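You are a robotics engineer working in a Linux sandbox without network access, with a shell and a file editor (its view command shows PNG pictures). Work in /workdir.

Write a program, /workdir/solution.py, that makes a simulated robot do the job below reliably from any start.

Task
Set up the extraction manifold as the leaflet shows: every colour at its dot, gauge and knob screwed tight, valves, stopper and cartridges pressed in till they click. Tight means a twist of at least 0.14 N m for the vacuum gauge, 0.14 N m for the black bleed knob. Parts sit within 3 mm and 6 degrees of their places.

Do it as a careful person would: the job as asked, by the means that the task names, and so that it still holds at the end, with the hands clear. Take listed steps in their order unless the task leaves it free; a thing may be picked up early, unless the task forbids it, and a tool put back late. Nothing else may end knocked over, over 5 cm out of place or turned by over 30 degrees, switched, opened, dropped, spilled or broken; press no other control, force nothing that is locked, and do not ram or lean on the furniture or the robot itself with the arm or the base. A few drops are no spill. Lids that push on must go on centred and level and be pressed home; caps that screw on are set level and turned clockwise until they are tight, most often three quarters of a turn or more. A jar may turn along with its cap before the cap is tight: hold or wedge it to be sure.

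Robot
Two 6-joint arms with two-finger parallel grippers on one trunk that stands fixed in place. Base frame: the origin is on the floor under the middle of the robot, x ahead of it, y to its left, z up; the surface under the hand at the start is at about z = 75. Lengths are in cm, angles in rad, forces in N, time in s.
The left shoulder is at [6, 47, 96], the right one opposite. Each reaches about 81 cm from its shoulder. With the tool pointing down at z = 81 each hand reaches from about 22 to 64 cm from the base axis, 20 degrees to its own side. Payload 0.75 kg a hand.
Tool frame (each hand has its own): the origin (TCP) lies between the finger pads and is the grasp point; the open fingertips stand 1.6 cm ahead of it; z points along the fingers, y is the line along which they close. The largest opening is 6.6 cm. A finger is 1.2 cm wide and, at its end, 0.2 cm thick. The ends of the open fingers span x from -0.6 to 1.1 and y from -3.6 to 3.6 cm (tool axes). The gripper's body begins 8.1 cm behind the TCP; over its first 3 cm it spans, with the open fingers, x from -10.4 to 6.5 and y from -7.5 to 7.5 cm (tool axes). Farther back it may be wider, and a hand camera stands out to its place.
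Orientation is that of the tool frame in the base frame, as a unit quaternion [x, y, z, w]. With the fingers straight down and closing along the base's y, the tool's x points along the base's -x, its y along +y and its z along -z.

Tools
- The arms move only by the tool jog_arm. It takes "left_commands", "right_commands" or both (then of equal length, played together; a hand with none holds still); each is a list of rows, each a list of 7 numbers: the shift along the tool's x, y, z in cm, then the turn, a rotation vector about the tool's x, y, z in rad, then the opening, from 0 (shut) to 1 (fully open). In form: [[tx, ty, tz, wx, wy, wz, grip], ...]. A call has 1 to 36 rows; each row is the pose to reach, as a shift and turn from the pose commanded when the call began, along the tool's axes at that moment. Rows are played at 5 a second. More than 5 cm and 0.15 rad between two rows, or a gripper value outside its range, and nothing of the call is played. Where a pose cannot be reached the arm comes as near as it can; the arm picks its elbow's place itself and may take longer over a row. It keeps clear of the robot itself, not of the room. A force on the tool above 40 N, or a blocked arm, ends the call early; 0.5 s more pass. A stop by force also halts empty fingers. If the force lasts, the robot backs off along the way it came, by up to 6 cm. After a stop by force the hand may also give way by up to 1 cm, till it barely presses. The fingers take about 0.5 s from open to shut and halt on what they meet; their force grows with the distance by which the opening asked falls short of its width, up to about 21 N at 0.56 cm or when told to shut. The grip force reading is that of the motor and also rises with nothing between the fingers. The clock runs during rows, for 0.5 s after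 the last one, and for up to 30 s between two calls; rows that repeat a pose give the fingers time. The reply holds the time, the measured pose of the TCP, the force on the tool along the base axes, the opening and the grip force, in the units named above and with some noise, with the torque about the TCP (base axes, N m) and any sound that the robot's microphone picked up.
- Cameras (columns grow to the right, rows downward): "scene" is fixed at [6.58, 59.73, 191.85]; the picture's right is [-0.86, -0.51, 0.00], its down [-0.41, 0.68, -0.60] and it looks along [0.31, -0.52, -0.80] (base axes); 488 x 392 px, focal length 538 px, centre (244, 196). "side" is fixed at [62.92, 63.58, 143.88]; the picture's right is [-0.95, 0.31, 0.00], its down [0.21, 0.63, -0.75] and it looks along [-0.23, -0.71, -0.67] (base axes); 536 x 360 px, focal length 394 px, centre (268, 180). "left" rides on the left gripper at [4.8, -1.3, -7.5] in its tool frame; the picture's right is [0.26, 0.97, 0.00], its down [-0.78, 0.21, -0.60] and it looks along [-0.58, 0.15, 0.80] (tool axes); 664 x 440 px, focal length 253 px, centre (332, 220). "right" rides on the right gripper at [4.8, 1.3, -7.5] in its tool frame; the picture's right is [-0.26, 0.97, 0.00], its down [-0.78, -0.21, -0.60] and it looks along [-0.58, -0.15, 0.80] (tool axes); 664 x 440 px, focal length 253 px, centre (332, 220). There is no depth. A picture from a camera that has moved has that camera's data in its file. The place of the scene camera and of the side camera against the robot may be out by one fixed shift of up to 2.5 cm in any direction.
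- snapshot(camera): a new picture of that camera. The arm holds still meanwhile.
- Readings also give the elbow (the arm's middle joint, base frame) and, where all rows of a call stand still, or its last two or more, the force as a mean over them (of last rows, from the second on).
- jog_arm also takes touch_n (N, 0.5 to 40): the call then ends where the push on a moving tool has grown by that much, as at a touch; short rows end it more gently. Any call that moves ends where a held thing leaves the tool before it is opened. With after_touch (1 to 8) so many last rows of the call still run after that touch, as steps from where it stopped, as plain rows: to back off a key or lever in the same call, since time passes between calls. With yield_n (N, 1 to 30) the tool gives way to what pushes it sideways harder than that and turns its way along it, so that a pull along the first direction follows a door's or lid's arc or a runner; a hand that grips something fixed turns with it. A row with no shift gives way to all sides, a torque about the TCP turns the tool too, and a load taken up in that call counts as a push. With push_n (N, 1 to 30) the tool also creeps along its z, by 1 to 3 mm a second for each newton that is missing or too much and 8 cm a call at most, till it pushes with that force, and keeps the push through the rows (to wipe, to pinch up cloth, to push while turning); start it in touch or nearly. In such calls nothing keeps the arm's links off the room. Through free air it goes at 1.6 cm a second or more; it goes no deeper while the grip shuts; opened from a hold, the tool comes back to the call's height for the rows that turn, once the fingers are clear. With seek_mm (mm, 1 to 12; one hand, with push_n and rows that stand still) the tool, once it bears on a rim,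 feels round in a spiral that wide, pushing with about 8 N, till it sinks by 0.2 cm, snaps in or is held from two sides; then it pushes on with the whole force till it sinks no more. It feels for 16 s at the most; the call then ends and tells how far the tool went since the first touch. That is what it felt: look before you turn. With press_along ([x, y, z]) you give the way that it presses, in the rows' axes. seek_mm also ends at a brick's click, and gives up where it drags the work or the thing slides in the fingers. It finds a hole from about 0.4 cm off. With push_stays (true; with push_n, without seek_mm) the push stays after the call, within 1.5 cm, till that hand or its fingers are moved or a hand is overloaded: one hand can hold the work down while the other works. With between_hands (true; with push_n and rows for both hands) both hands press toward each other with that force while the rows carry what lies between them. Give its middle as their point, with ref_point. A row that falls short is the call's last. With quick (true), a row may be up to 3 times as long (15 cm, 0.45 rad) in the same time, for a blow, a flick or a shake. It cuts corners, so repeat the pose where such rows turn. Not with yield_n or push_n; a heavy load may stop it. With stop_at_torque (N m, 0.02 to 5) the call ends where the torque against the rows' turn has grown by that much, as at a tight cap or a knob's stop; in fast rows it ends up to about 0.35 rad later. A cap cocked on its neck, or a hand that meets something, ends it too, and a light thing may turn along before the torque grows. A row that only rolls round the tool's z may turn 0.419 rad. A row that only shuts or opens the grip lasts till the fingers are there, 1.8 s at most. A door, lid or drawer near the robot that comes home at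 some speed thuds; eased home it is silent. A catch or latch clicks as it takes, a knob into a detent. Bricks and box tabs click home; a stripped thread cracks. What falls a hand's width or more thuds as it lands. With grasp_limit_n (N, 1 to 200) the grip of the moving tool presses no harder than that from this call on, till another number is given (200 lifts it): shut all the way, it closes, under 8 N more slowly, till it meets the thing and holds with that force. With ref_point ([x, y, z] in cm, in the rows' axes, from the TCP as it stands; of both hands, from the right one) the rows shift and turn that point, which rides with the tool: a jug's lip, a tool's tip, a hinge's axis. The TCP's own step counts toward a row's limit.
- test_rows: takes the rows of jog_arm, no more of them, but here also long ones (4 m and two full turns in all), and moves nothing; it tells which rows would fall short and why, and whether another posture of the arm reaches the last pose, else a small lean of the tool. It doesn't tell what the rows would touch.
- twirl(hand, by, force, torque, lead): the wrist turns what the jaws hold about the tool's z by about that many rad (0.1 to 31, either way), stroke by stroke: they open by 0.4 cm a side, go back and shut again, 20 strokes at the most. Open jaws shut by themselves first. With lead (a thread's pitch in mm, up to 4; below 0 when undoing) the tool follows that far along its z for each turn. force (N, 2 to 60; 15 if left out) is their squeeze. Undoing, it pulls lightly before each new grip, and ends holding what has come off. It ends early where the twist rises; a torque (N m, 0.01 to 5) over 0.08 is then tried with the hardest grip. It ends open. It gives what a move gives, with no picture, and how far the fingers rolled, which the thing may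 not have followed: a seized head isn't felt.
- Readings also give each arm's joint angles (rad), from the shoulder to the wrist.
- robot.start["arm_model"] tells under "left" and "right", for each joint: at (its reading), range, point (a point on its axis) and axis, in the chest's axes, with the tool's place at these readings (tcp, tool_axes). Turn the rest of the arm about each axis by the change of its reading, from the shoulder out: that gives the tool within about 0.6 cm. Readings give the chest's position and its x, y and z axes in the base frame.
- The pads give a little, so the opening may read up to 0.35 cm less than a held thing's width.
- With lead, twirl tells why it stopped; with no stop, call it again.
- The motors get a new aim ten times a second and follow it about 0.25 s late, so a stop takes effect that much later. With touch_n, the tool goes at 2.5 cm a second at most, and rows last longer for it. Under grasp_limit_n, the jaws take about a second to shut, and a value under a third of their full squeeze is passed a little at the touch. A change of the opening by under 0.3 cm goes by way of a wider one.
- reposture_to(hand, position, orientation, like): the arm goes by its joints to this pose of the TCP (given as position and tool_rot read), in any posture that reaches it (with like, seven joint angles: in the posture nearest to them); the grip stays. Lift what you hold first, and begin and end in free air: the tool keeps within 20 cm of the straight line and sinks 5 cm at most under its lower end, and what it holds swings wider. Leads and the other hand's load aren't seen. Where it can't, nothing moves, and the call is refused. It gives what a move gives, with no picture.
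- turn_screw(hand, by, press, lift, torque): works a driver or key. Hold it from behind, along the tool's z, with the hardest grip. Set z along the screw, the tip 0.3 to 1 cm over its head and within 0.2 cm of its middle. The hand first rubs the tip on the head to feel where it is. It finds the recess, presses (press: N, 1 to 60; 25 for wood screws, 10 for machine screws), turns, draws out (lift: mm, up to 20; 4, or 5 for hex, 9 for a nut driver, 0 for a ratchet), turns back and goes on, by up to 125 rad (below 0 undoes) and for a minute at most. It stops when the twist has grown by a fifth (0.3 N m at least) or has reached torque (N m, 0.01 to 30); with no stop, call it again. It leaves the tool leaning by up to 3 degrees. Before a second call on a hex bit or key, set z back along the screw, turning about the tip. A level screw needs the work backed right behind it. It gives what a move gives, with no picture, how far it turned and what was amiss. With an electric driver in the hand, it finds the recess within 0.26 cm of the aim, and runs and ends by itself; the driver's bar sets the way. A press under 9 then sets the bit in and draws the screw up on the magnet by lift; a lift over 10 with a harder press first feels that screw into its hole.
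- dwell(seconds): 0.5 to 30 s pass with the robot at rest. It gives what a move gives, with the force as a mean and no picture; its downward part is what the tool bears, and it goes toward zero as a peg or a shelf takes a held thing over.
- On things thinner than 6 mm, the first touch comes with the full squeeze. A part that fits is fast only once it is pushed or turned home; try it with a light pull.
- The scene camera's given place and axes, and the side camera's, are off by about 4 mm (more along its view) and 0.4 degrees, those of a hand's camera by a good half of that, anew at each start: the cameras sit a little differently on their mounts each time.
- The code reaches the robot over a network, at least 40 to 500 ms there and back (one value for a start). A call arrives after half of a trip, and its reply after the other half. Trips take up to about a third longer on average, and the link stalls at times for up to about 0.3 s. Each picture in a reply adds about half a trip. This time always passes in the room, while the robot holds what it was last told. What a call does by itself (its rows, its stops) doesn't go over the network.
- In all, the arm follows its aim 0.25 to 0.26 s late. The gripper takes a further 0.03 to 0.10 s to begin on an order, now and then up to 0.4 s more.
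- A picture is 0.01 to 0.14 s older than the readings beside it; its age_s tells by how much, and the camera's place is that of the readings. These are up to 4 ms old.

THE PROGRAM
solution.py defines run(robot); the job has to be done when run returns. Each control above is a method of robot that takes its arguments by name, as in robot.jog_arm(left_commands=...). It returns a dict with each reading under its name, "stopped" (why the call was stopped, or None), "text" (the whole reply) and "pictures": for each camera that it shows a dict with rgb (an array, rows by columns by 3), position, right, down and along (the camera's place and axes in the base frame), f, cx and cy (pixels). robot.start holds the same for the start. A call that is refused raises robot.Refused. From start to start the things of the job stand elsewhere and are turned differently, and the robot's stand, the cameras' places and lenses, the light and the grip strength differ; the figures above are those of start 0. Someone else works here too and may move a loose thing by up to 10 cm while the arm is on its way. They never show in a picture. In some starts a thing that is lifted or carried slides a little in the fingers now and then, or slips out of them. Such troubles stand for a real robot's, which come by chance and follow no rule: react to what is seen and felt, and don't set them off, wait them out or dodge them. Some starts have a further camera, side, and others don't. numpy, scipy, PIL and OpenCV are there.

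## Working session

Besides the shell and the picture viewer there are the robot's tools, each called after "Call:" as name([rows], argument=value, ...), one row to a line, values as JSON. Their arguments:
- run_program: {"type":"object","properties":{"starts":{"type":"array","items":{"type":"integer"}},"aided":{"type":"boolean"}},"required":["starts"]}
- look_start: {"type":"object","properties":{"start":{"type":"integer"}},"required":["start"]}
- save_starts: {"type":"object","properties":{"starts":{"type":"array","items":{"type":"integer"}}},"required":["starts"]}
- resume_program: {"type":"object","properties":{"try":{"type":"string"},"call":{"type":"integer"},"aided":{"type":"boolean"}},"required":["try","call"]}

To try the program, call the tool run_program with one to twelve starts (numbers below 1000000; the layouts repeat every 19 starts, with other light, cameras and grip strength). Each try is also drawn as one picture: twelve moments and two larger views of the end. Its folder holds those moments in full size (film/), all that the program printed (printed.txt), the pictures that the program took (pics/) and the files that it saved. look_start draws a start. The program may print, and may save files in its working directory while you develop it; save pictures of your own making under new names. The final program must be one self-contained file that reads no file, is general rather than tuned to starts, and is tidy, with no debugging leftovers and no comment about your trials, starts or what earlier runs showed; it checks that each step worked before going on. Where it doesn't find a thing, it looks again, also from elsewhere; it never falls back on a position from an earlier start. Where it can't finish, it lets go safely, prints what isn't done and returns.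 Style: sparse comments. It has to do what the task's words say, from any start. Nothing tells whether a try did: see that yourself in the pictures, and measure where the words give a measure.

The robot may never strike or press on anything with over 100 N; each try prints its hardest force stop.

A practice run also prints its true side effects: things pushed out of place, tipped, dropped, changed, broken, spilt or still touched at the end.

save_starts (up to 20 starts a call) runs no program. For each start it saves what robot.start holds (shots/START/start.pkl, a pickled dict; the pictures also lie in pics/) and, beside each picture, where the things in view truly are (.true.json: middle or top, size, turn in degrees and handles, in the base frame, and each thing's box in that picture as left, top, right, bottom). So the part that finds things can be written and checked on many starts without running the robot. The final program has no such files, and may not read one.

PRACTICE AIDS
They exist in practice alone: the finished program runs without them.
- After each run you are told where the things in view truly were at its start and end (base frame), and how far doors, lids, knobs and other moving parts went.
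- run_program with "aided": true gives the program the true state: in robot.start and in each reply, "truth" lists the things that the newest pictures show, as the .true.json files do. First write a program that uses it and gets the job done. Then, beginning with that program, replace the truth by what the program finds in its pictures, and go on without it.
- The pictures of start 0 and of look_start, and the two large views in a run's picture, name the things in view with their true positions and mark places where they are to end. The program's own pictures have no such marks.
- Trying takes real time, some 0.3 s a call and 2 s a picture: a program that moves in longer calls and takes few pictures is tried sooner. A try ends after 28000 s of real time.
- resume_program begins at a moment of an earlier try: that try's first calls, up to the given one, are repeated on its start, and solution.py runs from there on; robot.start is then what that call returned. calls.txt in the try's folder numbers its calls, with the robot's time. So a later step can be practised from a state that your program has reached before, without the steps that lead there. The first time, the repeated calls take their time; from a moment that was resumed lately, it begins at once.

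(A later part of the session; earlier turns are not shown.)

View /workdir/tmp/m0.png

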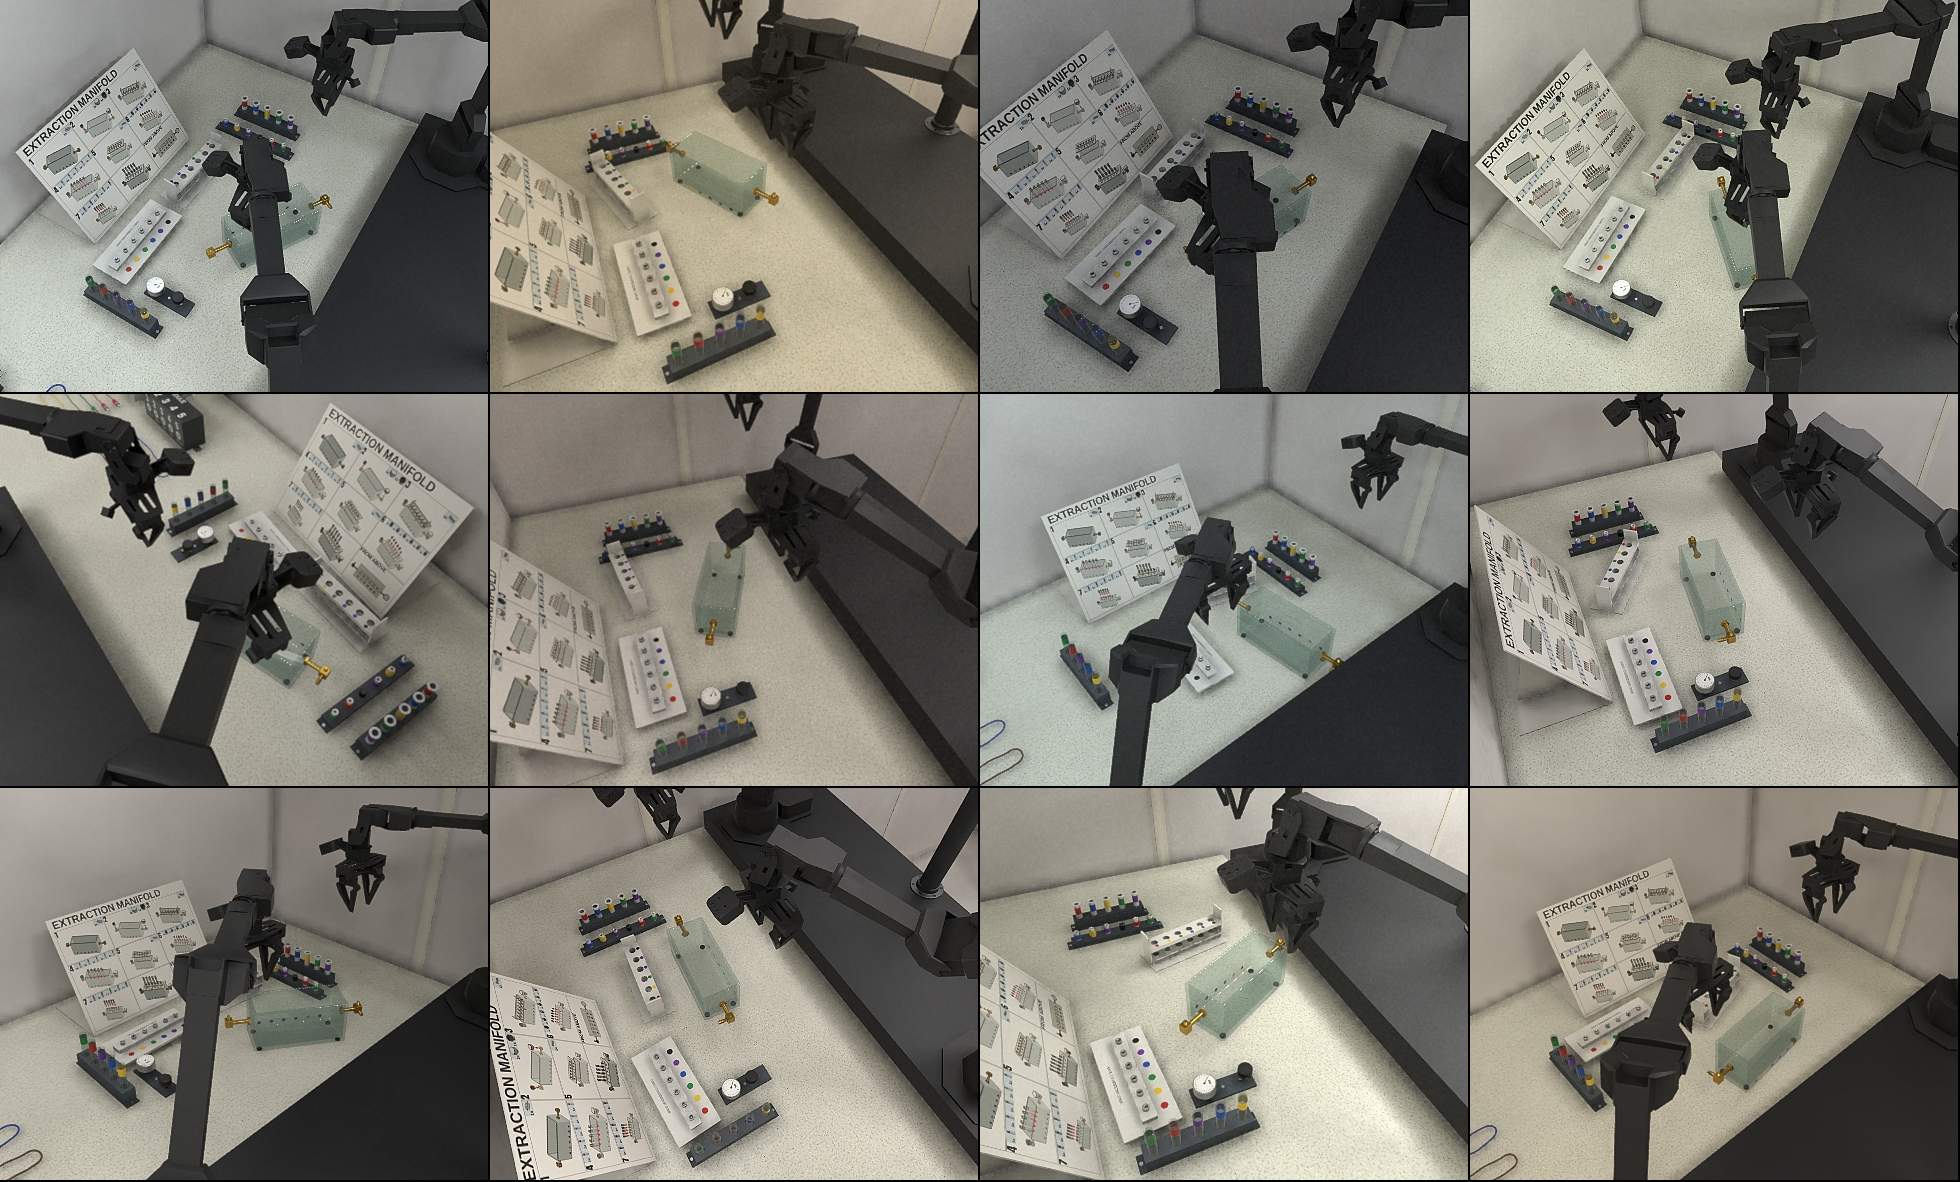

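View /workdir/tmp/m1.png

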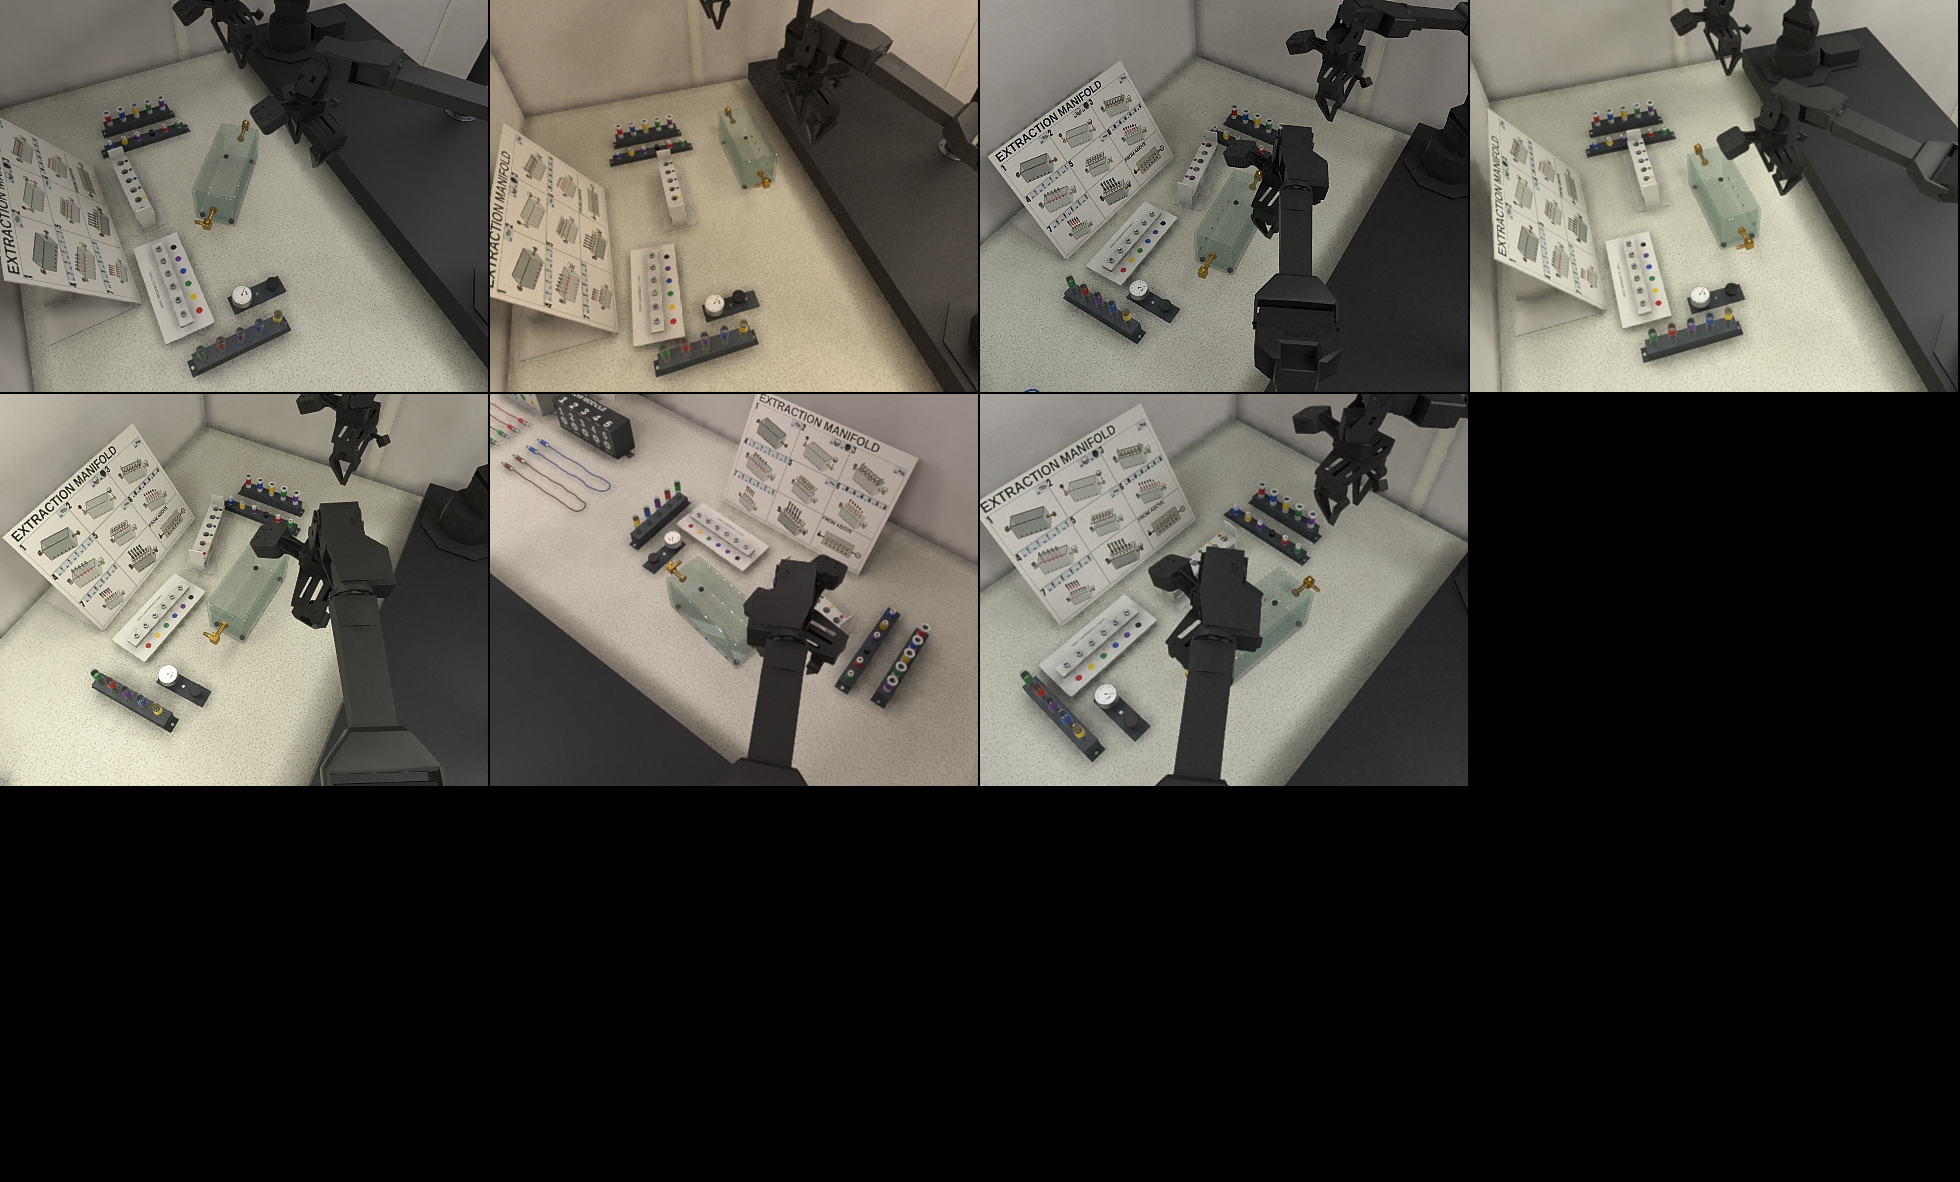

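```bash
cd /workdir; python3 -c "
import json
for i in range(19):
    t={}
    for c in ['scene','side','left','right']:
        for x in json.load(open(f'shots/{i}/pics/000_{c}.true.json'))['things']: t[x['name']]=x
    print(i,len(t),[(n.split()[0][0]+n.split()[-1][0],x['centre'][:2],x['yaw']) for n,x in t.items() if n.split()[0] in ('red','green')])
print(list(t))
"
```

```text
0 16 [('rt', [60.8, 28.5], -90.0), ('gt', [64.6, 28.5], -90.0), ('rv', [51.8, -33.0], -90.0), ('rc', [65.1, -40.5], -90.0), ('gv', [48.0, -33.0], -90.0), ('gc', [53.7, -40.5], -90.0)]
1 16 [('rt', [60.8, 28.5], -90.0), ('gt', [64.6, 28.5], -90.0), ('rv', [51.8, -33.0], -90.0), ('rc', [65.1, -40.5], -90.0), ('gv', [48.0, -33.0], -90.0), ('gc', [53.7, -40.5], -90.0)]
2 16 [('rt', [60.8, 18.5], -90.0), ('gt', [64.6, 18.5], -90.0), ('rv', [51.8, -43.0], -90.0), ('rc', [65.1, -50.5], -90.0), ('gv', [48.0, -43.0], -90.0), ('gc', [53.7, -50.5], -90.0)]
3 16 [('rt', [60.8, 28.5], -90.0), ('gt', [64.6, 28.5], -90.0), ('rv', [51.8, -33.0], -90.0), ('rc', [65.1, -40.5], -90.0), ('gv', [48.0, -33.0], -90.0), ('gc', [53.7, -40.5], -90.0)]
4 16 [('rt', [60.8, 28.5], -90.0), ('gt', [64.6, 28.5], -90.0), ('rv', [51.8, -33.0], -90.0), ('rc', [65.1, -40.5], -90.0), ('gv', [48.0, -33.0], -90.0), ('gc', [53.7, -40.5], -90.0)]
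5 16 [('rt', [60.8, 18.5], -90.0), ('gt', [64.6, 18.5], -90.0), ('rv', [51.8, -43.0], -90.0), ('rc', [65.1, -50.5], -90.0), ('gv', [48.0, -43.0], -90.0), ('gc', [53.7, -50.5], -90.0)]
6 16 [('rt', [60.8, 28.5], -90.0), ('gt', [64.6, 28.5], -90.0), ('rv', [51.8, -33.0], -90.0), ('rc', [65.1, -40.5], -90.0), ('gv', [48.0, -33.0], -90.0), ('gc', [53.7, -40.5], -90.0)]
7 16 [('rt', [60.8, 18.5], -90.0), ('gt', [64.6, 18.5], -90.0), ('rv', [51.8, -43.0], -90.0), ('rc', [65.1, -50.5], -90.0), ('gv', [48.0, -43.0], -90.0), ('gc', [53.7, -50.5], -90.0)]
8 16 [('rt', [60.8, 28.5], -90.0), ('gt', [64.6, 28.5], -90.0), ('rv', [51.8, -33.0], -90.0), ('rc', [65.1, -40.5], -90.0), ('gv', [48.0, -33.0], -90.0), ('gc', [53.7, -40.5], -90.0)]
9 16 [('rt', [60.8, 28.5], -90.0), ('gt', [64.6, 28.5], -90.0), ('rv', [51.8, -33.0], -90.0), ('rc', [65.1, -40.5], -90.0), ('gv', [48.0, -33.0], -90.0), ('gc', [53.7, -40.5], -90.0)]
10 16 [('rt', [60.8, 18.5], -90.0), ('gt', [64.6, 18.5], -90.0), ('rv', [51.8, -43.0], -90.0), ('rc', [65.1, -50.5], -90.0), ('gv', [48.0, -43.0], -90.0), ('gc', [53.7, -50.5], -90.0)]
11 16 [('rt', [60.8, 28.5], -90.0), ('gt', [64.6, 28.5], -90.0), ('rv', [51.8, -33.0], -90.0), ('rc', [65.1, -40.5], -90.0), ('gv', [48.0, -33.0], -90.0), ('gc', [53.7, -40.5], -90.0)]
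12 16 [('rt', [60.8, 28.5], -90.0), ('gt', [64.6, 28.5], -90.0), ('rv', [51.8, -33.0], -90.0), ('rc', [65.1, -40.5], -90.0), ('gv', [48.0, -33.0], -90.0), ('gc', [53.7, -40.5], -90.0)]
13 16 [('rt', [60.8, 28.5], -90.0), ('gt', [64.6, 28.5], -90.0), ('rv', [51.8, -33.0], -90.0), ('rc', [65.1, -40.5], -90.0), ('gv', [48.0, -33.0], -90.0), ('gc', [53.7, -40.5], -90.0)]
14 16 [('rt', [60.8, 28.5], -90.0), ('gt', [64.6, 28.5], -90.0), ('rv', [51.8, -33.0], -90.0), ('rc', [65.1, -40.5], -90.0), ('gv', [48.0, -33.0], -90.0), ('gc', [53.7, -40.5], -90.0)]
15 16 [('rt', [60.8, 23.5], -90.0), ('gt', [64.6, 23.5], -90.0), ('rv', [51.8, -38.0], -90.0), ('rc', [65.1, -45.5], -90.0), ('gv', [48.0, -38.0], -90.0), ('gc', [53.7, -45.5], -90.0)]
16 16 [('rt', [60.8, 28.5], -90.0), ('gt', [64.6, 28.5], -90.0), ('rv', [51.8, -33.0], -90.0), ('rc', [65.1, -40.5], -90.0), ('gv', [48.0, -33.0], -90.0), ('gc', [53.7, -40.5], -90.0)]
17 16 [('rt', [60.8, 18.5], -90.0), ('gt', [64.6, 18.5], -90.0), ('rv', [51.8, -43.0], -90.0), ('rc', [65.1, -50.5], -90.0), ('gv', [48.0, -43.0], -90.0), ('gc', [53.7, -50.5], -90.0)]
18 16 [('rt', [60.8, 28.5], -90.0), ('gt', [64.6, 28.5], -90.0), ('rv', [51.8, -33.0], -90.0), ('rc', [65.1, -40.5], -90.0), ('gv', [48.0, -33.0], -90.0), ('gc', [53.7, -40.5], -90.0)]
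['glass vacuum chamber', 'white tube rack', 'manifold lid', 'red banded collection tube', 'yellow banded collection tube', 'green banded collection tube', 'blue banded collection tube', 'purple banded collection tube', 'red flow valve', 'red banded sorbent cartridge', 'yellow flow valve', 'yellow banded sorbent cartridge', 'green flow valve', 'green banded sorbent cartridge', 'blue flow valve', 'blue banded sorbent cartridge']
```

Call:
look_start(start=6)

```text
clock: 0.0
left_position: [34.95, 5.81, 100.5]
left_tool_rot: [0.0, 1.0, 0.006, -0.004]
left_force: [-1.2, 0.6, 0.5]
left_ft_torque: [-0.03, 0.01, -0.04]
left_opening: 6.6
left_grip_force: 0.0
left_joint angles: [0.958, 0.548, 0.0, 0.956, 0.0, 1.651, 0.958]
left_elbow: [17.91, 30.01, 118.51]
right_position: [39.53, -47.02, 103.63]
right_tool_rot: [0.0, 1.0, 0.001, -0.005]
right_force: [-0.4, -0.2, -0.3]
right_ft_torque: [-0.02, -0.05, -0.04]
right_opening: 6.6
right_grip_force: 0.1
right_joint angles: [-0.002, -0.068, 0.0, 1.73, 0.002, 1.492, -0.002]
right_elbow: [9.89, -47.01, 126.3]
chest position: [-0.0, -0.01, 96.0]
chest axes: [[1.0, 0.0, 0.0], [0.0, 1.0, 0.0], [0.0, 0.0, 1.0]]
pictures: runs/002_start6/pics/000_scene.png, runs/002_start6/pics/000_right.png, runs/002_start6/pics/000_left.png, runs/002_start6/pics/000_side.png
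```

```bash
cd /workdir; cat > solution.py <<'EOF'
import numpy as np, pickle
from scipy.spatial.transform import Rotation as Rot

def down(yaw=0, pitch=0):
    return (Rot.from_euler('z', yaw, degrees=True)*Rot.from_euler('y', pitch, degrees=True)).as_matrix() @ np.diag([-1.,1,-1])

def run(robot):
    st = {'r': robot.start}
    def pose(h):
        r = st['r']
        return np.array(r[h+'_position']), Rot.from_quat(r[h+'_tool_rot']).as_matrix()
    def go(h, p, R, g=1.0):
        p0, R0 = pose(h)
        d = R0.T @ (np.array(p)-p0); w = Rot.from_matrix(R0.T@R).as_rotvec()
        n = int(max(2, np.ceil(np.linalg.norm(d)/3), np.ceil(np.linalg.norm(w)/0.13)))
        rows = [[*(d*(i+1)/n), *(w*(i+1)/n), g] for i in range(n)]
        st['r'] = robot.jog_arm(**{h+'_commands': rows})
        print(h, 'to', p, '->', st['r'][h+'_position'], st['r']['stopped'], list(st['r'].get('pictures', {})))
    def snap(c):
        r = robot.snapshot(camera=c)
        return r
    print([a for a in dir(robot) if not a.startswith('_')])
    go('right', [35,-45,108], down())
    print(st['r']['text'])
    go('left', [58,12,104], down(0,-20))
    r = snap('left'); print(r['text']); print(r.keys())
    go('left', [66,12,104], down(0,-25))
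    snap('left')
    go('left', [66,2,104], down(0,-25)); snap('left')
    go('left', [66,2,96], down(0,-25)); snap('left')
    go('left', [66,12,96], down(0,-25)); snap('left')
    go('left', [66,12,90], down(0,-25)); snap('left')
    go('left', [58,12,100], down(0,0))
    go('left', [35,45,105], down())
    snap('scene')
    go('right', [58,-12,104], down(0,-20)); snap('right')
    go('right', [66,-12,104], down(0,-25)); snap('right')
    go('right', [66,-12,96], down(0,-25)); snap('right')
    go('right', [66,-12,90], down(0,-25)); snap('right')
    go('right', [66,-2,90], down(0,-25)); snap('right')
EOF
```

```text
(no output)
```

Call:
run_program(starts=[0], aided=true)

```text
start 0: the program ran to its end; ended at 21 s after 26 calls; force stops 0; side effects: none; picture: runs/003_start0/film.png
truly, at the start (base frame, cm): glass vacuum chamber middle [37.6, -6.0, 80.5], turned 60.0 degrees; white tube rack middle [64.5, -13.2, 79.3], turned 87.0 degrees; manifold lid middle [65.0, 11.6, 76.7], turned -91.0 degrees; red banded collection tube middle [60.8, 28.5, 79.8], turned -90.0 degrees; yellow banded collection tube middle [49.4, 28.5, 79.8], turned -90.0 degrees; green banded collection tube middle [64.6, 28.5, 79.8], turned -90.0 degrees; blue banded collection tube middle [53.2, 28.5, 79.8], turned -90.0 degrees; purple banded collection tube middle [57.0, 28.5, 79.8], turned -90.0 degrees; red flow valve middle [51.8, -33.0, 77.4], turned -90.0 degrees; red banded sorbent cartridge middle [65.1, -40.5, 78.8], turned -90.0 degrees; yellow flow valve middle [63.2, -33.0, 77.4], turned -90.0 degrees; yellow banded sorbent cartridge middle [57.5, -40.5, 78.8], turned -90.0 degrees; green flow valve middle [48.0, -33.0, 77.4], turned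 -90.0 degrees; green banded sorbent cartridge middle [53.7, -40.5, 78.8], turned -90.0 degrees; blue flow valve middle [67.0, -33.0, 77.4], turned -90.0 degrees; blue banded sorbent cartridge middle [61.3, -40.5, 78.8], turned -90.0 degrees
truly, at the end (base frame, cm): glass vacuum chamber middle [37.6, -6.0, 80.5], turned 60.0 degrees; white tube rack middle [64.5, -13.2, 79.3], turned 87.0 degrees; manifold lid middle [65.0, 11.6, 76.7], turned -91.0 degrees; red banded collection tube middle [60.8, 28.5, 79.8], turned -90.0 degrees; yellow banded collection tube middle [49.4, 28.5, 79.8], turned -90.0 degrees; green banded collection tube middle [64.6, 28.5, 79.8], turned -90.0 degrees; blue banded collection tube middle [53.2, 28.5, 79.8], turned -90.0 degrees; purple banded collection tube middle [57.0, 28.5, 79.8], turned -90.0 degrees; red flow valve middle [51.8, -33.0, 77.4], turned -90.0 degrees; red banded sorbent cartridge middle [65.1, -40.5, 78.8], turned -90.0 degrees; yellow flow valve middle [63.2, -33.0, 77.4], turned -90.0 degrees; yellow banded sorbent cartridge middle [57.5, -40.5, 78.8], turned -90.0 degrees; green flow valve middle [48.0, -33.0, 77.4], turned -90.0 degrees; green banded sorbent cartridge middle [53.7, -40.5, 78.8], turned -90.0 degrees; blue flow valve middle [67.0, -33.0, 77.4], turned -90.0 degrees; blue banded sorbent cartridge middle [61.3, -40.5, 78.8], turned -90.0 degrees
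['Refused', 'start']
right to [35, -45, 108] -> [35.25, -44.85, 107.73] None []
clock: 1.8
left_position: [35.05, 4.89, 100.54]
left_tool_rot: [0.001, 1.0, 0.005, -0.004]
left_force: [2.5, -2.6, 2.3]
left_ft_torque: [0.09, 0.0, 0.0]
left_opening: 6.6
left_grip_force: 0.2
left_joint angles: [0.967, 0.586, 0.0, 0.89, 0.002, 1.679, 0.965]
left_elbow: [18.3, 29.19, 117.71]
right_position: [35.25, -44.85, 107.73]
right_tool_rot: [-0.001, 1.0, 0.002, -0.005]
right_force: [10.0, 1.8, 3.5]
right_ft_torque: [-0.06, -0.15, -0.04]
right_opening: 6.6
right_grip_force: 0.0
right_joint angles: [0.072, -0.209, 0.0, 1.744, 0.003, 1.62, 0.07]
right_elbow: [5.59, -46.99, 126.61]
right joints allow a turn about the tool's z of: [2.967, -2.967]
chest position: [-0.0, -0.0, 96.01]
chest axes: [[1.0, 0.0, 0.0], [0.0, 1.0, 0.0], [0.0, 0.0, 1.0]]
left to [58, 12, 104] -> [50.13, 9.48, 102.62] None []
taken
dict_keys(['stopped', 'text', 'taken', 'truth', 'pictures'])
left to [66, 12, 104] -> [50.26, 9.59, 103.06] None []
left to [66, 2, 104] -> [50.32, 9.55, 103.26] None []
left to [66, 2, 96] -> [50.51, 9.59, 102.8] None []
left to [66, 12, 96] -> [51.19, 9.79, 102.57] None []
left to [66, 12, 90] -> [54.76, 10.42, 99.74] None []
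left to [58, 12, 100] -> [54.74, 10.43, 99.47] None []
left to [35, 45, 105] -> [35.57, 45.38, 104.48] None []
right to [58, -12, 104] -> [55.66, -15.03, 104.68] None []
right to [66, -12, 104] -> [55.73, -14.97, 104.65] None []
right to [66, -12, 96] -> [56.16, -14.8, 103.94] None []
right to [66, -12, 90] -> [57.67, -14.41, 101.5] None []
right to [66, -2, 90] -> [57.79, -14.35, 101.29] None []
```

```bash
cd /workdir; ls runs/003_start0 runs/003_start0/pics; cat runs/003_start0/calls.txt | head -30
```

```text
runs/003_start0:
calls.txt
film
film.png
pics
printed.txt
solution.py

runs/003_start0/pics:
000_left.json
000_left.png
000_right.json
000_right.png
000_scene.json
000_scene.png
000_side.json
000_side.png
003_left.json
003_left.png
005_left.json
005_left.png
008_left.json
008_left.png
010_left.json
010_left.png
012_left.json
012_left.png
014_left.json
014_left.png
018_scene.json
018_scene.png
020_right.json
020_right.png
022_right.json
022_right.png
025_right.json
025_right.png
027_right.json
027_right.png
029_right.json
029_right.png
1 1.8 s jog_arm
2 4.0 s jog_arm
3 4.1 s snapshot
4 4.9 s jog_arm
5 5.0 s snapshot
6 5.8 s jog_arm
7 5.9 s snapshot
8 6.8 s jog_arm
9 6.9 s snapshot
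10 7.7 s jog_arm
11 7.8 s snapshot
12 8.9 s jog_arm
13 8.9 s snapshot
14 9.8 s jog_arm
15 13.6 s jog_arm
16 13.6 s snapshot
17 16.9 s jog_arm
18 17.0 s snapshot
19 17.9 s jog_arm
20 17.9 s snapshot
21 18.8 s jog_arm
22 18.9 s snapshot
23 19.9 s jog_arm
24 20.0 s snapshot
25 20.9 s jog_arm
26 21.0 s snapshot
```

View /workdir/runs/003_start0/film.png

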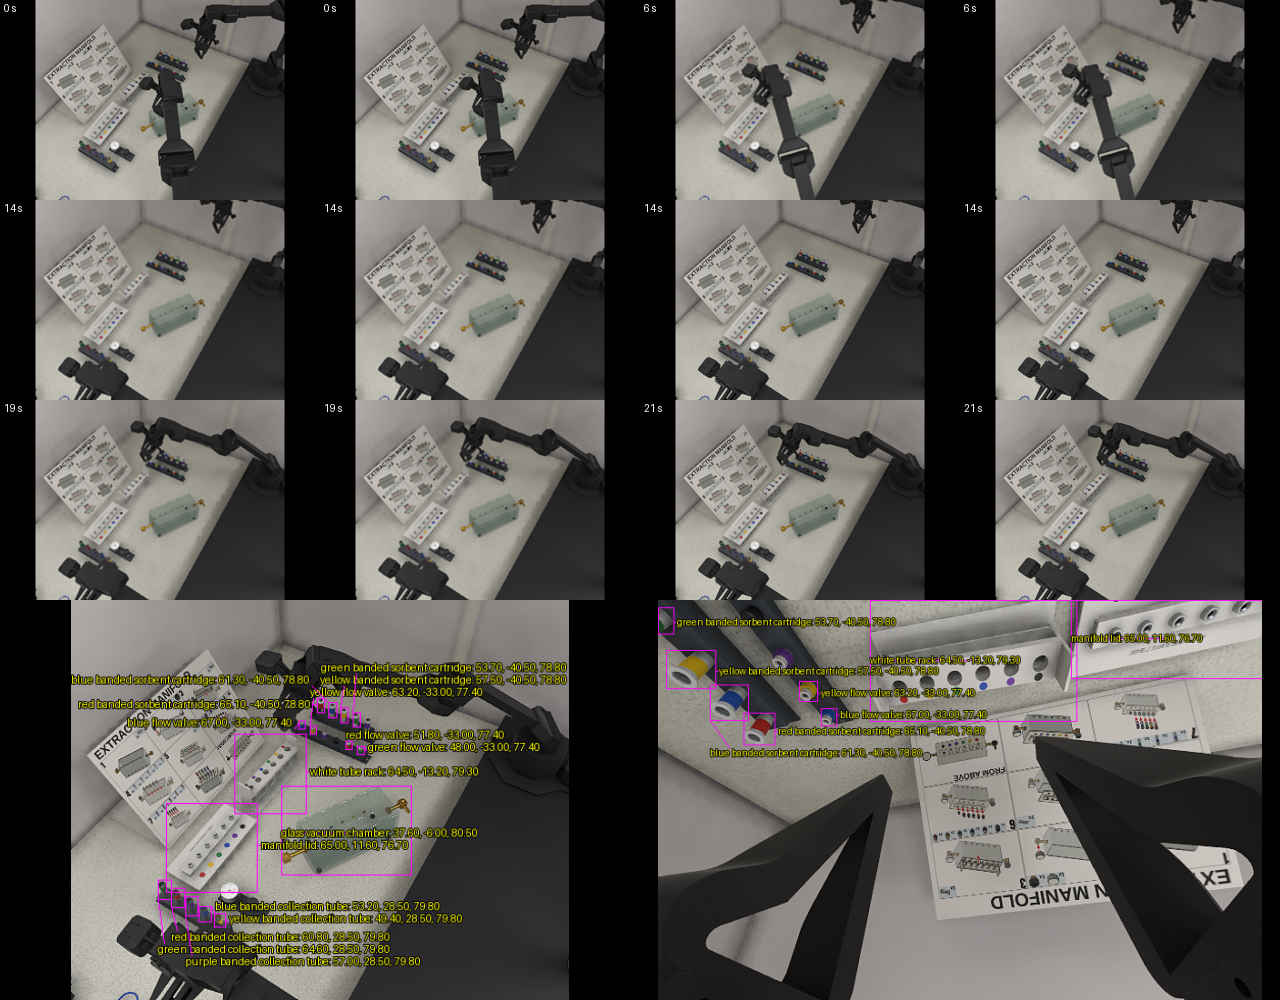

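```bash
mkdir -p /workdir/dev; cd /workdir; cat > dev/kin.py <<'EOF'
import numpy as np
from scipy.spatial.transform import Rotation as Rot

def rx(a): c,s=np.cos(a),np.sin(a); return np.array([[1,0,0],[0,c,-s],[0,s,c]])
def ry(a): c,s=np.cos(a),np.sin(a); return np.array([[c,0,s],[0,1,0],[-s,0,c]])
def rz(a): c,s=np.cos(a),np.sin(a); return np.array([[c,-s,0],[s,c,0],[0,0,1]])
SH={'left':np.array([6,47,96.]),'right':np.array([6,-47,96.])}
SG={'left':-1,'right':1}
LU=np.hypot(30,6); AU=np.arctan2(6,30); LF=30.; LT=20.
def fk(h,q):
    s=SG[h]
    R=rz(s*q[0])@ry(q[1])
    e=SH[h]+R@np.array([6,0,30.])
    R=R@ry(q[3])
    w=e+R@np.array([0,0,LF])
    R=R@rz(s*q[4])@ry(q[5])@rz(s*q[6])
    return w+R[:,2]*LT,R
def ik(h,p,R):
    s=SG[h]
    w=np.array(p)-R[:,2]*LT-SH[h]
    q0=np.arctan2(w[1],w[0]); r=np.hypot(w[0],w[1]); d=np.linalg.norm(w)
    if d>LU+LF-0.05: return None
    b=np.arccos((LU**2+d*d-LF**2)/(2*LU*d)); el=np.pi-np.arccos((LU**2+LF**2-d*d)/(2*LU*LF))
    q1=np.arctan2(r,w[2])-b-AU; q3=el+AU
    M=(rz(q0)@ry(q1+q3)).T@R
    q5=np.arccos(np.clip(M[2,2],-1,1)); q4=np.arctan2(M[1,2],M[0,2]); q6=np.arctan2(M[2,1],-M[2,0])
    return np.array([s*q0,q1,0,q3,s*q4,q5,s*q6])
def ray(c,u,v):
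    d=np.array(c['along'])+np.array(c['right'])*(u-c['cx'])/c['f']+np.array(c['down'])*(v-c['cy'])/c['f']
    return np.array(c['position']),d/np.linalg.norm(d)
def onz(c,u,v,z):
    o,d=ray(c,u,v); return o+d*(z-o[2])/d[2]
def tri(rs):
    A=sum(np.eye(3)-np.outer(d,d) for o,d in rs); b=sum((np.eye(3)-np.outer(d,d))@o for o,d in rs)
    return np.linalg.solve(A,b)
def proj(c,P):
    P=np.atleast_2d(P)-np.array(c['position']); z=P@np.array(c['along'])
    return np.stack([c['cx']+c['f']*(P@np.array(c['right']))/z,c['cy']+c['f']*(P@np.array(c['down']))/z],-1)
EOF
cd dev; python3 -c "
from kin import *
import pickle
for i in range(0,19,3):
  s=pickle.load(open(f'../shots/{i}/start.pkl','rb'))
  for h in SH:
    p,R=fk(h,s[h+'_joint angles']); Rr=Rot.from_quat(s[h+'_tool_rot']).as_matrix()
    print(h,(p-s[h+'_position']).round(2),Rot.from_matrix(R.T@Rr).as_rotvec().round(3),(ik(h,s[h+'_position'],Rr)-s[h+'_joint angles']).round(3))
s=pickle.load(open(f'../shots/0/start.pkl','rb'));a=s['pictures']['scene'];b=s['pictures']['side']
print(tri([ray(a,400/3,146/3),ray(b,59/3,257/3)]))
print(tri([ray(a,567/3,412/3),ray(b,369/3,495/3)]))
print(tri([ray(a,285/3,730/3),ray(b,403/3,898/3)]))
print('gauge',tri([ray(a,466/3,853/3),ray(b,737/3,816/3)]))
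print('knob',tri([ray(a,534/3,888/3),ray(b,821/3,794/3)]))
print('port1',tri([ray(a,629/3,749/3),ray(b,784/3,614/3)]))
print('port2',tri([ray(a,975/3,590/3),ray(b,863/3,361/3)]))
print('green tube',tri([ray(a,266/3,833/3),ray(b,569/3,935/3)]))
"

```

```text
left [-0.   -0.08  0.03] [-0.002 -0.    -0.   ] [-0.    -0.002  0.     0.004 -0.001 -0.001 -0.   ]
right [ 0.05 -0.03 -0.05] [-0.001 -0.002 -0.001] [ 0.002 -0.003  0.     0.001 -0.    -0.001  0.001]
left [-0.01 -0.02 -0.06] [ 0.002 -0.001 -0.002] [-0.    -0.002  0.     0.001 -0.    -0.001  0.002]
right [0.05 0.02 0.01] [-0.     0.001 -0.   ] [ 0.    -0.002  0.     0.003  0.001 -0.001  0.   ]
left [ 0.05 -0.05 -0.01] [-0.001  0.    -0.   ] [ 0.    -0.002  0.     0.003 -0.    -0.     0.   ]
right [ 0.04 -0.01 -0.02] [ 0.    -0.002 -0.   ] [ 0.    -0.003  0.     0.003 -0.    -0.002  0.   ]
left [ 0.01 -0.02 -0.04] [-0.001 -0.001 -0.001] [ 0.    -0.001  0.    -0.    -0.001  0.001  0.   ]
right [ 0.03  0.01 -0.05] [ 0.001 -0.002  0.001] [ 0.001 -0.002  0.     0.001 -0.002 -0.001  0.002]
left [-0.   -0.04 -0.1 ] [ 0.001 -0.002 -0.001] [-0.    -0.003  0.     0.002 -0.001 -0.001  0.001]
right [-0.02  0.07 -0.08] [-0.    -0.001  0.001] [-0.001 -0.002  0.    -0.    -0.001  0.001 -0.   ]
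left [ 0.06 -0.01 -0.05] [ 0.    -0.002  0.001] [ 0.001 -0.003  0.     0.003 -0.001 -0.002  0.   ]
right [0.04 0.03 0.03] [ 0.001  0.001 -0.001] [ 0.    -0.001  0.     0.002 -0.001  0.    -0.001]
left [-0.01 -0.05 -0.05] [ 0.001 -0.003 -0.   ] [ 0.    -0.004  0.     0.004 -0.002 -0.003  0.   ]
right [-0.01  0.03 -0.09] [ 0.001 -0.002 -0.001] [ 0.001 -0.001  0.    -0.002 -0.003  0.002 -0.   ]
[ 89.05249593 -23.51273488 103.99334195]
[ 74.23276165 -23.43846064  78.83491474]
[74.1752898  17.88624443 78.87069647]
gauge [53.38777395 20.56011991 81.88001797]
knob [47.62717017 19.99906497 80.96116427]
port1 [46.33688899  8.31573996 85.73942618]
port2 [ 30.2229599  -19.00560907  86.00094025]
green tube [64.63916583 28.55953897 87.10956202]
```

```bash
cd /workdir; cat > dev/base0.py <<'EOF'

def down(yaw=0, pitch=0, az=0):
    """tool down, yawed; then leaned by pitch (deg) so that it points toward azimuth az"""
    a=np.radians(az)
    return Rot.from_rotvec(np.radians(pitch)*np.array([np.sin(a),-np.cos(a),0])).as_matrix()@rz(np.radians(yaw)) @ np.diag([-1.,1,-1])
class Bot:
    def __init__(s, robot):
        s.robot=robot; s.r=robot.start; s.g={'left':1.,'right':1.}
    def pose(s,h):
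        return np.array(s.r[h+'_position']), Rot.from_quat(s.r[h+'_tool_rot']).as_matrix()
    def go(s,h,p,R=None,g=None,step=3,quiet=False,**kw):
        if g is not None: s.g[h]=g
        p0,R0=s.pose(h)
        if R is None: R=R0
        d=R0.T@(np.array(p)-p0); w=Rot.from_matrix(R0.T@R).as_rotvec()
        n=int(min(36,max(2,np.ceil(np.linalg.norm(d)/step),np.ceil(np.linalg.norm(w)/0.13))))
        rows=[[*(d*(i+1)/n),*(w*(i+1)/n),s.g[h]] for i in range(n)]
        s.r=s.robot.jog_arm(**{h+'_commands':rows},**kw)
        if not quiet: print(h,'to',np.round(p,1),'->',s.r[h+'_position'],s.r[h+'_force'],s.r['stopped'])
        return s.r
    def snap(s,c):
        return s.robot.snapshot(camera=c)['pictures'][c]
EOF
cat > dev/e1.py <<'EOF'
def run(robot):
    b=Bot(robot)
    b.go('right',[35,-45,108],down())
    def lookpose(h,T,dist):
        best=None
        for dist in np.arange(dist,30,0.5):
            for az in np.arange(-50,51,5):
                for el in (20,30,40):
                    R=down(az,90-el,az)
                    d=R@np.array([-np.sin(0.25),0,np.cos(0.25)])
                    p=np.array(T)-d*dist-R@np.array([4.8,0,-7.5])
                    q=ik(h,p,R)
                    if q is None or q[3]<0.5 or abs(q[4])>1.3 or q[5]<0.25: continue
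                    if (p-np.array([74,0,76]))@np.array([-0.857,0,0.514])<6.5 or p[2]<88: continue
                    c=abs(az)+abs(el-30)
                    if best is None or c<best[0]: best=(c,p,R,dist,az,el)
            if best: return best
    def pt(u,v): return np.array([89-15*v,18-41.5*u,101-25*v])
    for h,us in (('left',(0.17,0.5)),('right',(0.83,0.5))):
        b.go(h,[45,25*-SG[h],105],down(0,30))
        for u in us:
            for v in (0.25,0.55,0.85):
                r=lookpose(h,pt(u,v),13)
                print(u,v,r and r[3:])
                if r is None: continue
                b.go(h,r[1],r[2]); b.snap(h)
        b.go(h,[45,25*-SG[h],105],down(0,30))
        b.go(h,[30,50*-SG[h],105],down())
    b.snap('scene'); b.snap('side')
EOF
cat dev/kin.py dev/base0.py dev/e1.py > solution.py
```

```text
(no output)
```

Call:
run_program(starts=[0])

```text
start 0: the program ran to its end; ended at 41 s after 33 calls; force stops 0; side effects: none; picture: runs/004_start0/film.png
truly, at the start (base frame, cm): glass vacuum chamber middle [37.6, -6.0, 80.5], turned 60.0 degrees; white tube rack middle [64.5, -13.2, 79.3], turned 87.0 degrees; manifold lid middle [65.0, 11.6, 76.7], turned -91.0 degrees; red banded collection tube middle [60.8, 28.5, 79.8], turned -90.0 degrees; yellow banded collection tube middle [49.4, 28.5, 79.8], turned -90.0 degrees; green banded collection tube middle [64.6, 28.5, 79.8], turned -90.0 degrees; blue banded collection tube middle [53.2, 28.5, 79.8], turned -90.0 degrees; purple banded collection tube middle [57.0, 28.5, 79.8], turned -90.0 degrees; red flow valve middle [51.8, -33.0, 77.4], turned -90.0 degrees; red banded sorbent cartridge middle [65.1, -40.5, 78.8], turned -90.0 degrees; yellow flow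 valve middle [63.2, -33.0, 77.4], turned -90.0 degrees; yellow banded sorbent cartridge middle [57.5, -40.5, 78.8], turned -90.0 degrees; green flow valve middle [48.0, -33.0, 77.4], turned -90.0 degrees; green banded sorbent cartridge middle [53.7, -40.5, 78.8], turned -90.0 degrees; blue flow valve middle [67.0, -33.0, 77.4], turned -90.0 degrees; blue banded sorbent cartridge middle [61.3, -40.5, 78.8], turned -90.0 degrees
truly, at the end (base frame, cm): glass vacuum chamber middle [37.6, -6.0, 80.5], turned 60.0 degrees; white tube rack middle [64.5, -13.2, 79.3], turned 87.0 degrees; manifold lid middle [65.0, 11.6, 76.7], turned -91.0 degrees; red banded collection tube middle [60.8, 28.5, 79.8], turned -90.0 degrees; yellow banded collection tube middle [49.4, 28.5, 79.8], turned -90.0 degrees; green banded collection tube middle [64.6, 28.5, 79.8], turned -90.0 degrees; blue banded collection tube middle [53.2, 28.5, 79.8], turned -90.0 degrees; purple banded collection tube middle [57.0, 28.5, 79.8], turned -90.0 degrees; red flow valve middle [51.8, -33.0, 77.4], turned -90.0 degrees; red banded sorbent cartridge middle [65.1, -40.5, 78.8], turned -90.0 degrees; yellow flow valve middle [63.2, -33.0, 77.4], turned -90.0 degrees; yellow banded sorbent cartridge middle [57.5, -40.5, 78.8], turned -90.0 degrees; green flow valve middle [48.0, -33.0, 77.4], turned -90.0 degrees; green banded sorbent cartridge middle [53.7, -40.5, 78.8], turned -90.0 degrees; blue flow valve middle [67.0, -33.0, 77.4], turned -90.0 degrees; blue banded sorbent cartridge middle [61.3, -40.5, 78.8], turned -90.0 degrees
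right to [ 35 -45 108] -> [35.25, -44.85, 107.73] [10.0, 1.8, 3.5] None
left to [ 45  25 105] -> [44.92, 24.8, 104.16] [9.7, -7.9, 3.7] None
0.17 0.25 (np.float64(18.0), np.int64(-25), 20)
left to [76.9 14.8 98.5] -> [76.98, 14.69, 100.49] [-20.7, 8.2, -0.5] None
0.17 0.55 (np.float64(14.5), np.int64(-10), 20)
left to [75.1 11.9 90.6] -> [75.36, 12.12, 90.65] [-9.1, 7.8, 5.4] None
0.17 0.85 (np.float64(22.0), np.int64(0), 40)
left to [65.3 10.9 88.1] -> [65.03, 11.25, 85.23] [15.1, -12.8, -6.2] None
0.5 0.25 (np.float64(25.0), np.int64(-25), 20)
left to [70.6  4.1 99.2] -> [70.29, 4.37, 102.06] [-14.6, 12.3, -0.5] None
0.5 0.55 (np.float64(20.5), np.int64(-25), 20)
left to [70.1  2.2 91.2] -> [70.46, 2.2, 91.14] [-8.2, 10.7, 6.9] None
0.5 0.85 (np.float64(22.5), np.int64(-30), 40)
left to [66.3  3.  88.4] -> [65.86, 2.92, 85.2] [12.2, -8.9, -6.6] None
left to [ 45  25 105] -> [45.1, 25.1, 106.05] [8.9, -7.7, 2.1] None
left to [ 30  50 105] -> [29.58, 50.19, 105.2] [9.3, 1.2, 2.5] None
right to [ 45 -25 105] -> [44.49, -25.37, 105.23] [-7.7, -6.2, -3.8] None
0.83 0.25 (np.float64(16.0), np.int64(15), 20)
right to [ 78.3 -18.3  98.3] -> [78.54, -17.75, 98.37] [-14.7, -8.4, 0.0] None
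0.83 0.55 (np.float64(14.5), np.int64(0), 20)
right to [ 75.  -16.4  90.6] -> [75.53, -16.47, 90.42] [7.2, 4.3, -0.2] None
0.83 0.85 (np.float64(22.0), np.int64(0), 40)
right to [ 65.3 -16.4  88.1] -> [65.15, -16.77, 86.12] [13.9, 9.6, -6.3] None
0.5 0.25 (np.float64(22.0), np.int64(25), 20)
right to [73.3 -8.3 98.9] -> [72.87, -8.29, 101.19] [-17.5, -13.7, -0.6] None
0.5 0.55 (np.float64(18.0), np.int64(20), 20)
right to [72.1 -5.9 91. ] -> [72.27, -5.9, 91.18] [-10.0, -12.1, 6.8] None
0.5 0.85 (np.float64(22.0), np.int64(10), 40)
right to [65.4 -4.7 88.1] -> [65.37, -4.92, 85.86] [-5.8, -6.2, -3.0] None
right to [ 45 -25 105] -> [44.99, -24.62, 105.67] [8.4, 7.9, 2.2] None
right to [ 30 -50 105] -> [29.75, -50.34, 105.08] [8.4, -1.7, 3.0] None
```

```bash
cd /workdir; ls runs/004_start0/pics/*.png; python3 -c "
from PIL import Image
import glob
fs=sorted(glob.glob('runs/004_start0/pics/0[0-9][0-9]_left.png'))[1:]+sorted(glob.glob('runs/004_start0/pics/0[0-9][0-9]_right.png'))[1:]
M=Image.new('RGB',(664*3,440*4))
for j,f in enumerate(fs): M.paste(Image.open(f).rotate(180),(664*(j%3),440*(j//3)))
M.save('tmp/m.png')
"
```

```text
runs/004_start0/pics/000_left.png
runs/004_start0/pics/000_right.png
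runs/004_start0/pics/000_scene.png
runs/004_start0/pics/000_side.png
runs/004_start0/pics/005_left.png
runs/004_start0/pics/007_left.png
runs/004_start0/pics/009_left.png
runs/004_start0/pics/012_left.png
runs/004_start0/pics/014_left.png
runs/004_start0/pics/016_left.png
runs/004_start0/pics/023_right.png
runs/004_start0/pics/025_right.png
runs/004_start0/pics/027_right.png
runs/004_start0/pics/029_right.png
runs/004_start0/pics/032_right.png
runs/004_start0/pics/034_right.png
runs/004_start0/pics/038_scene.png
runs/004_start0/pics/039_side.png
```

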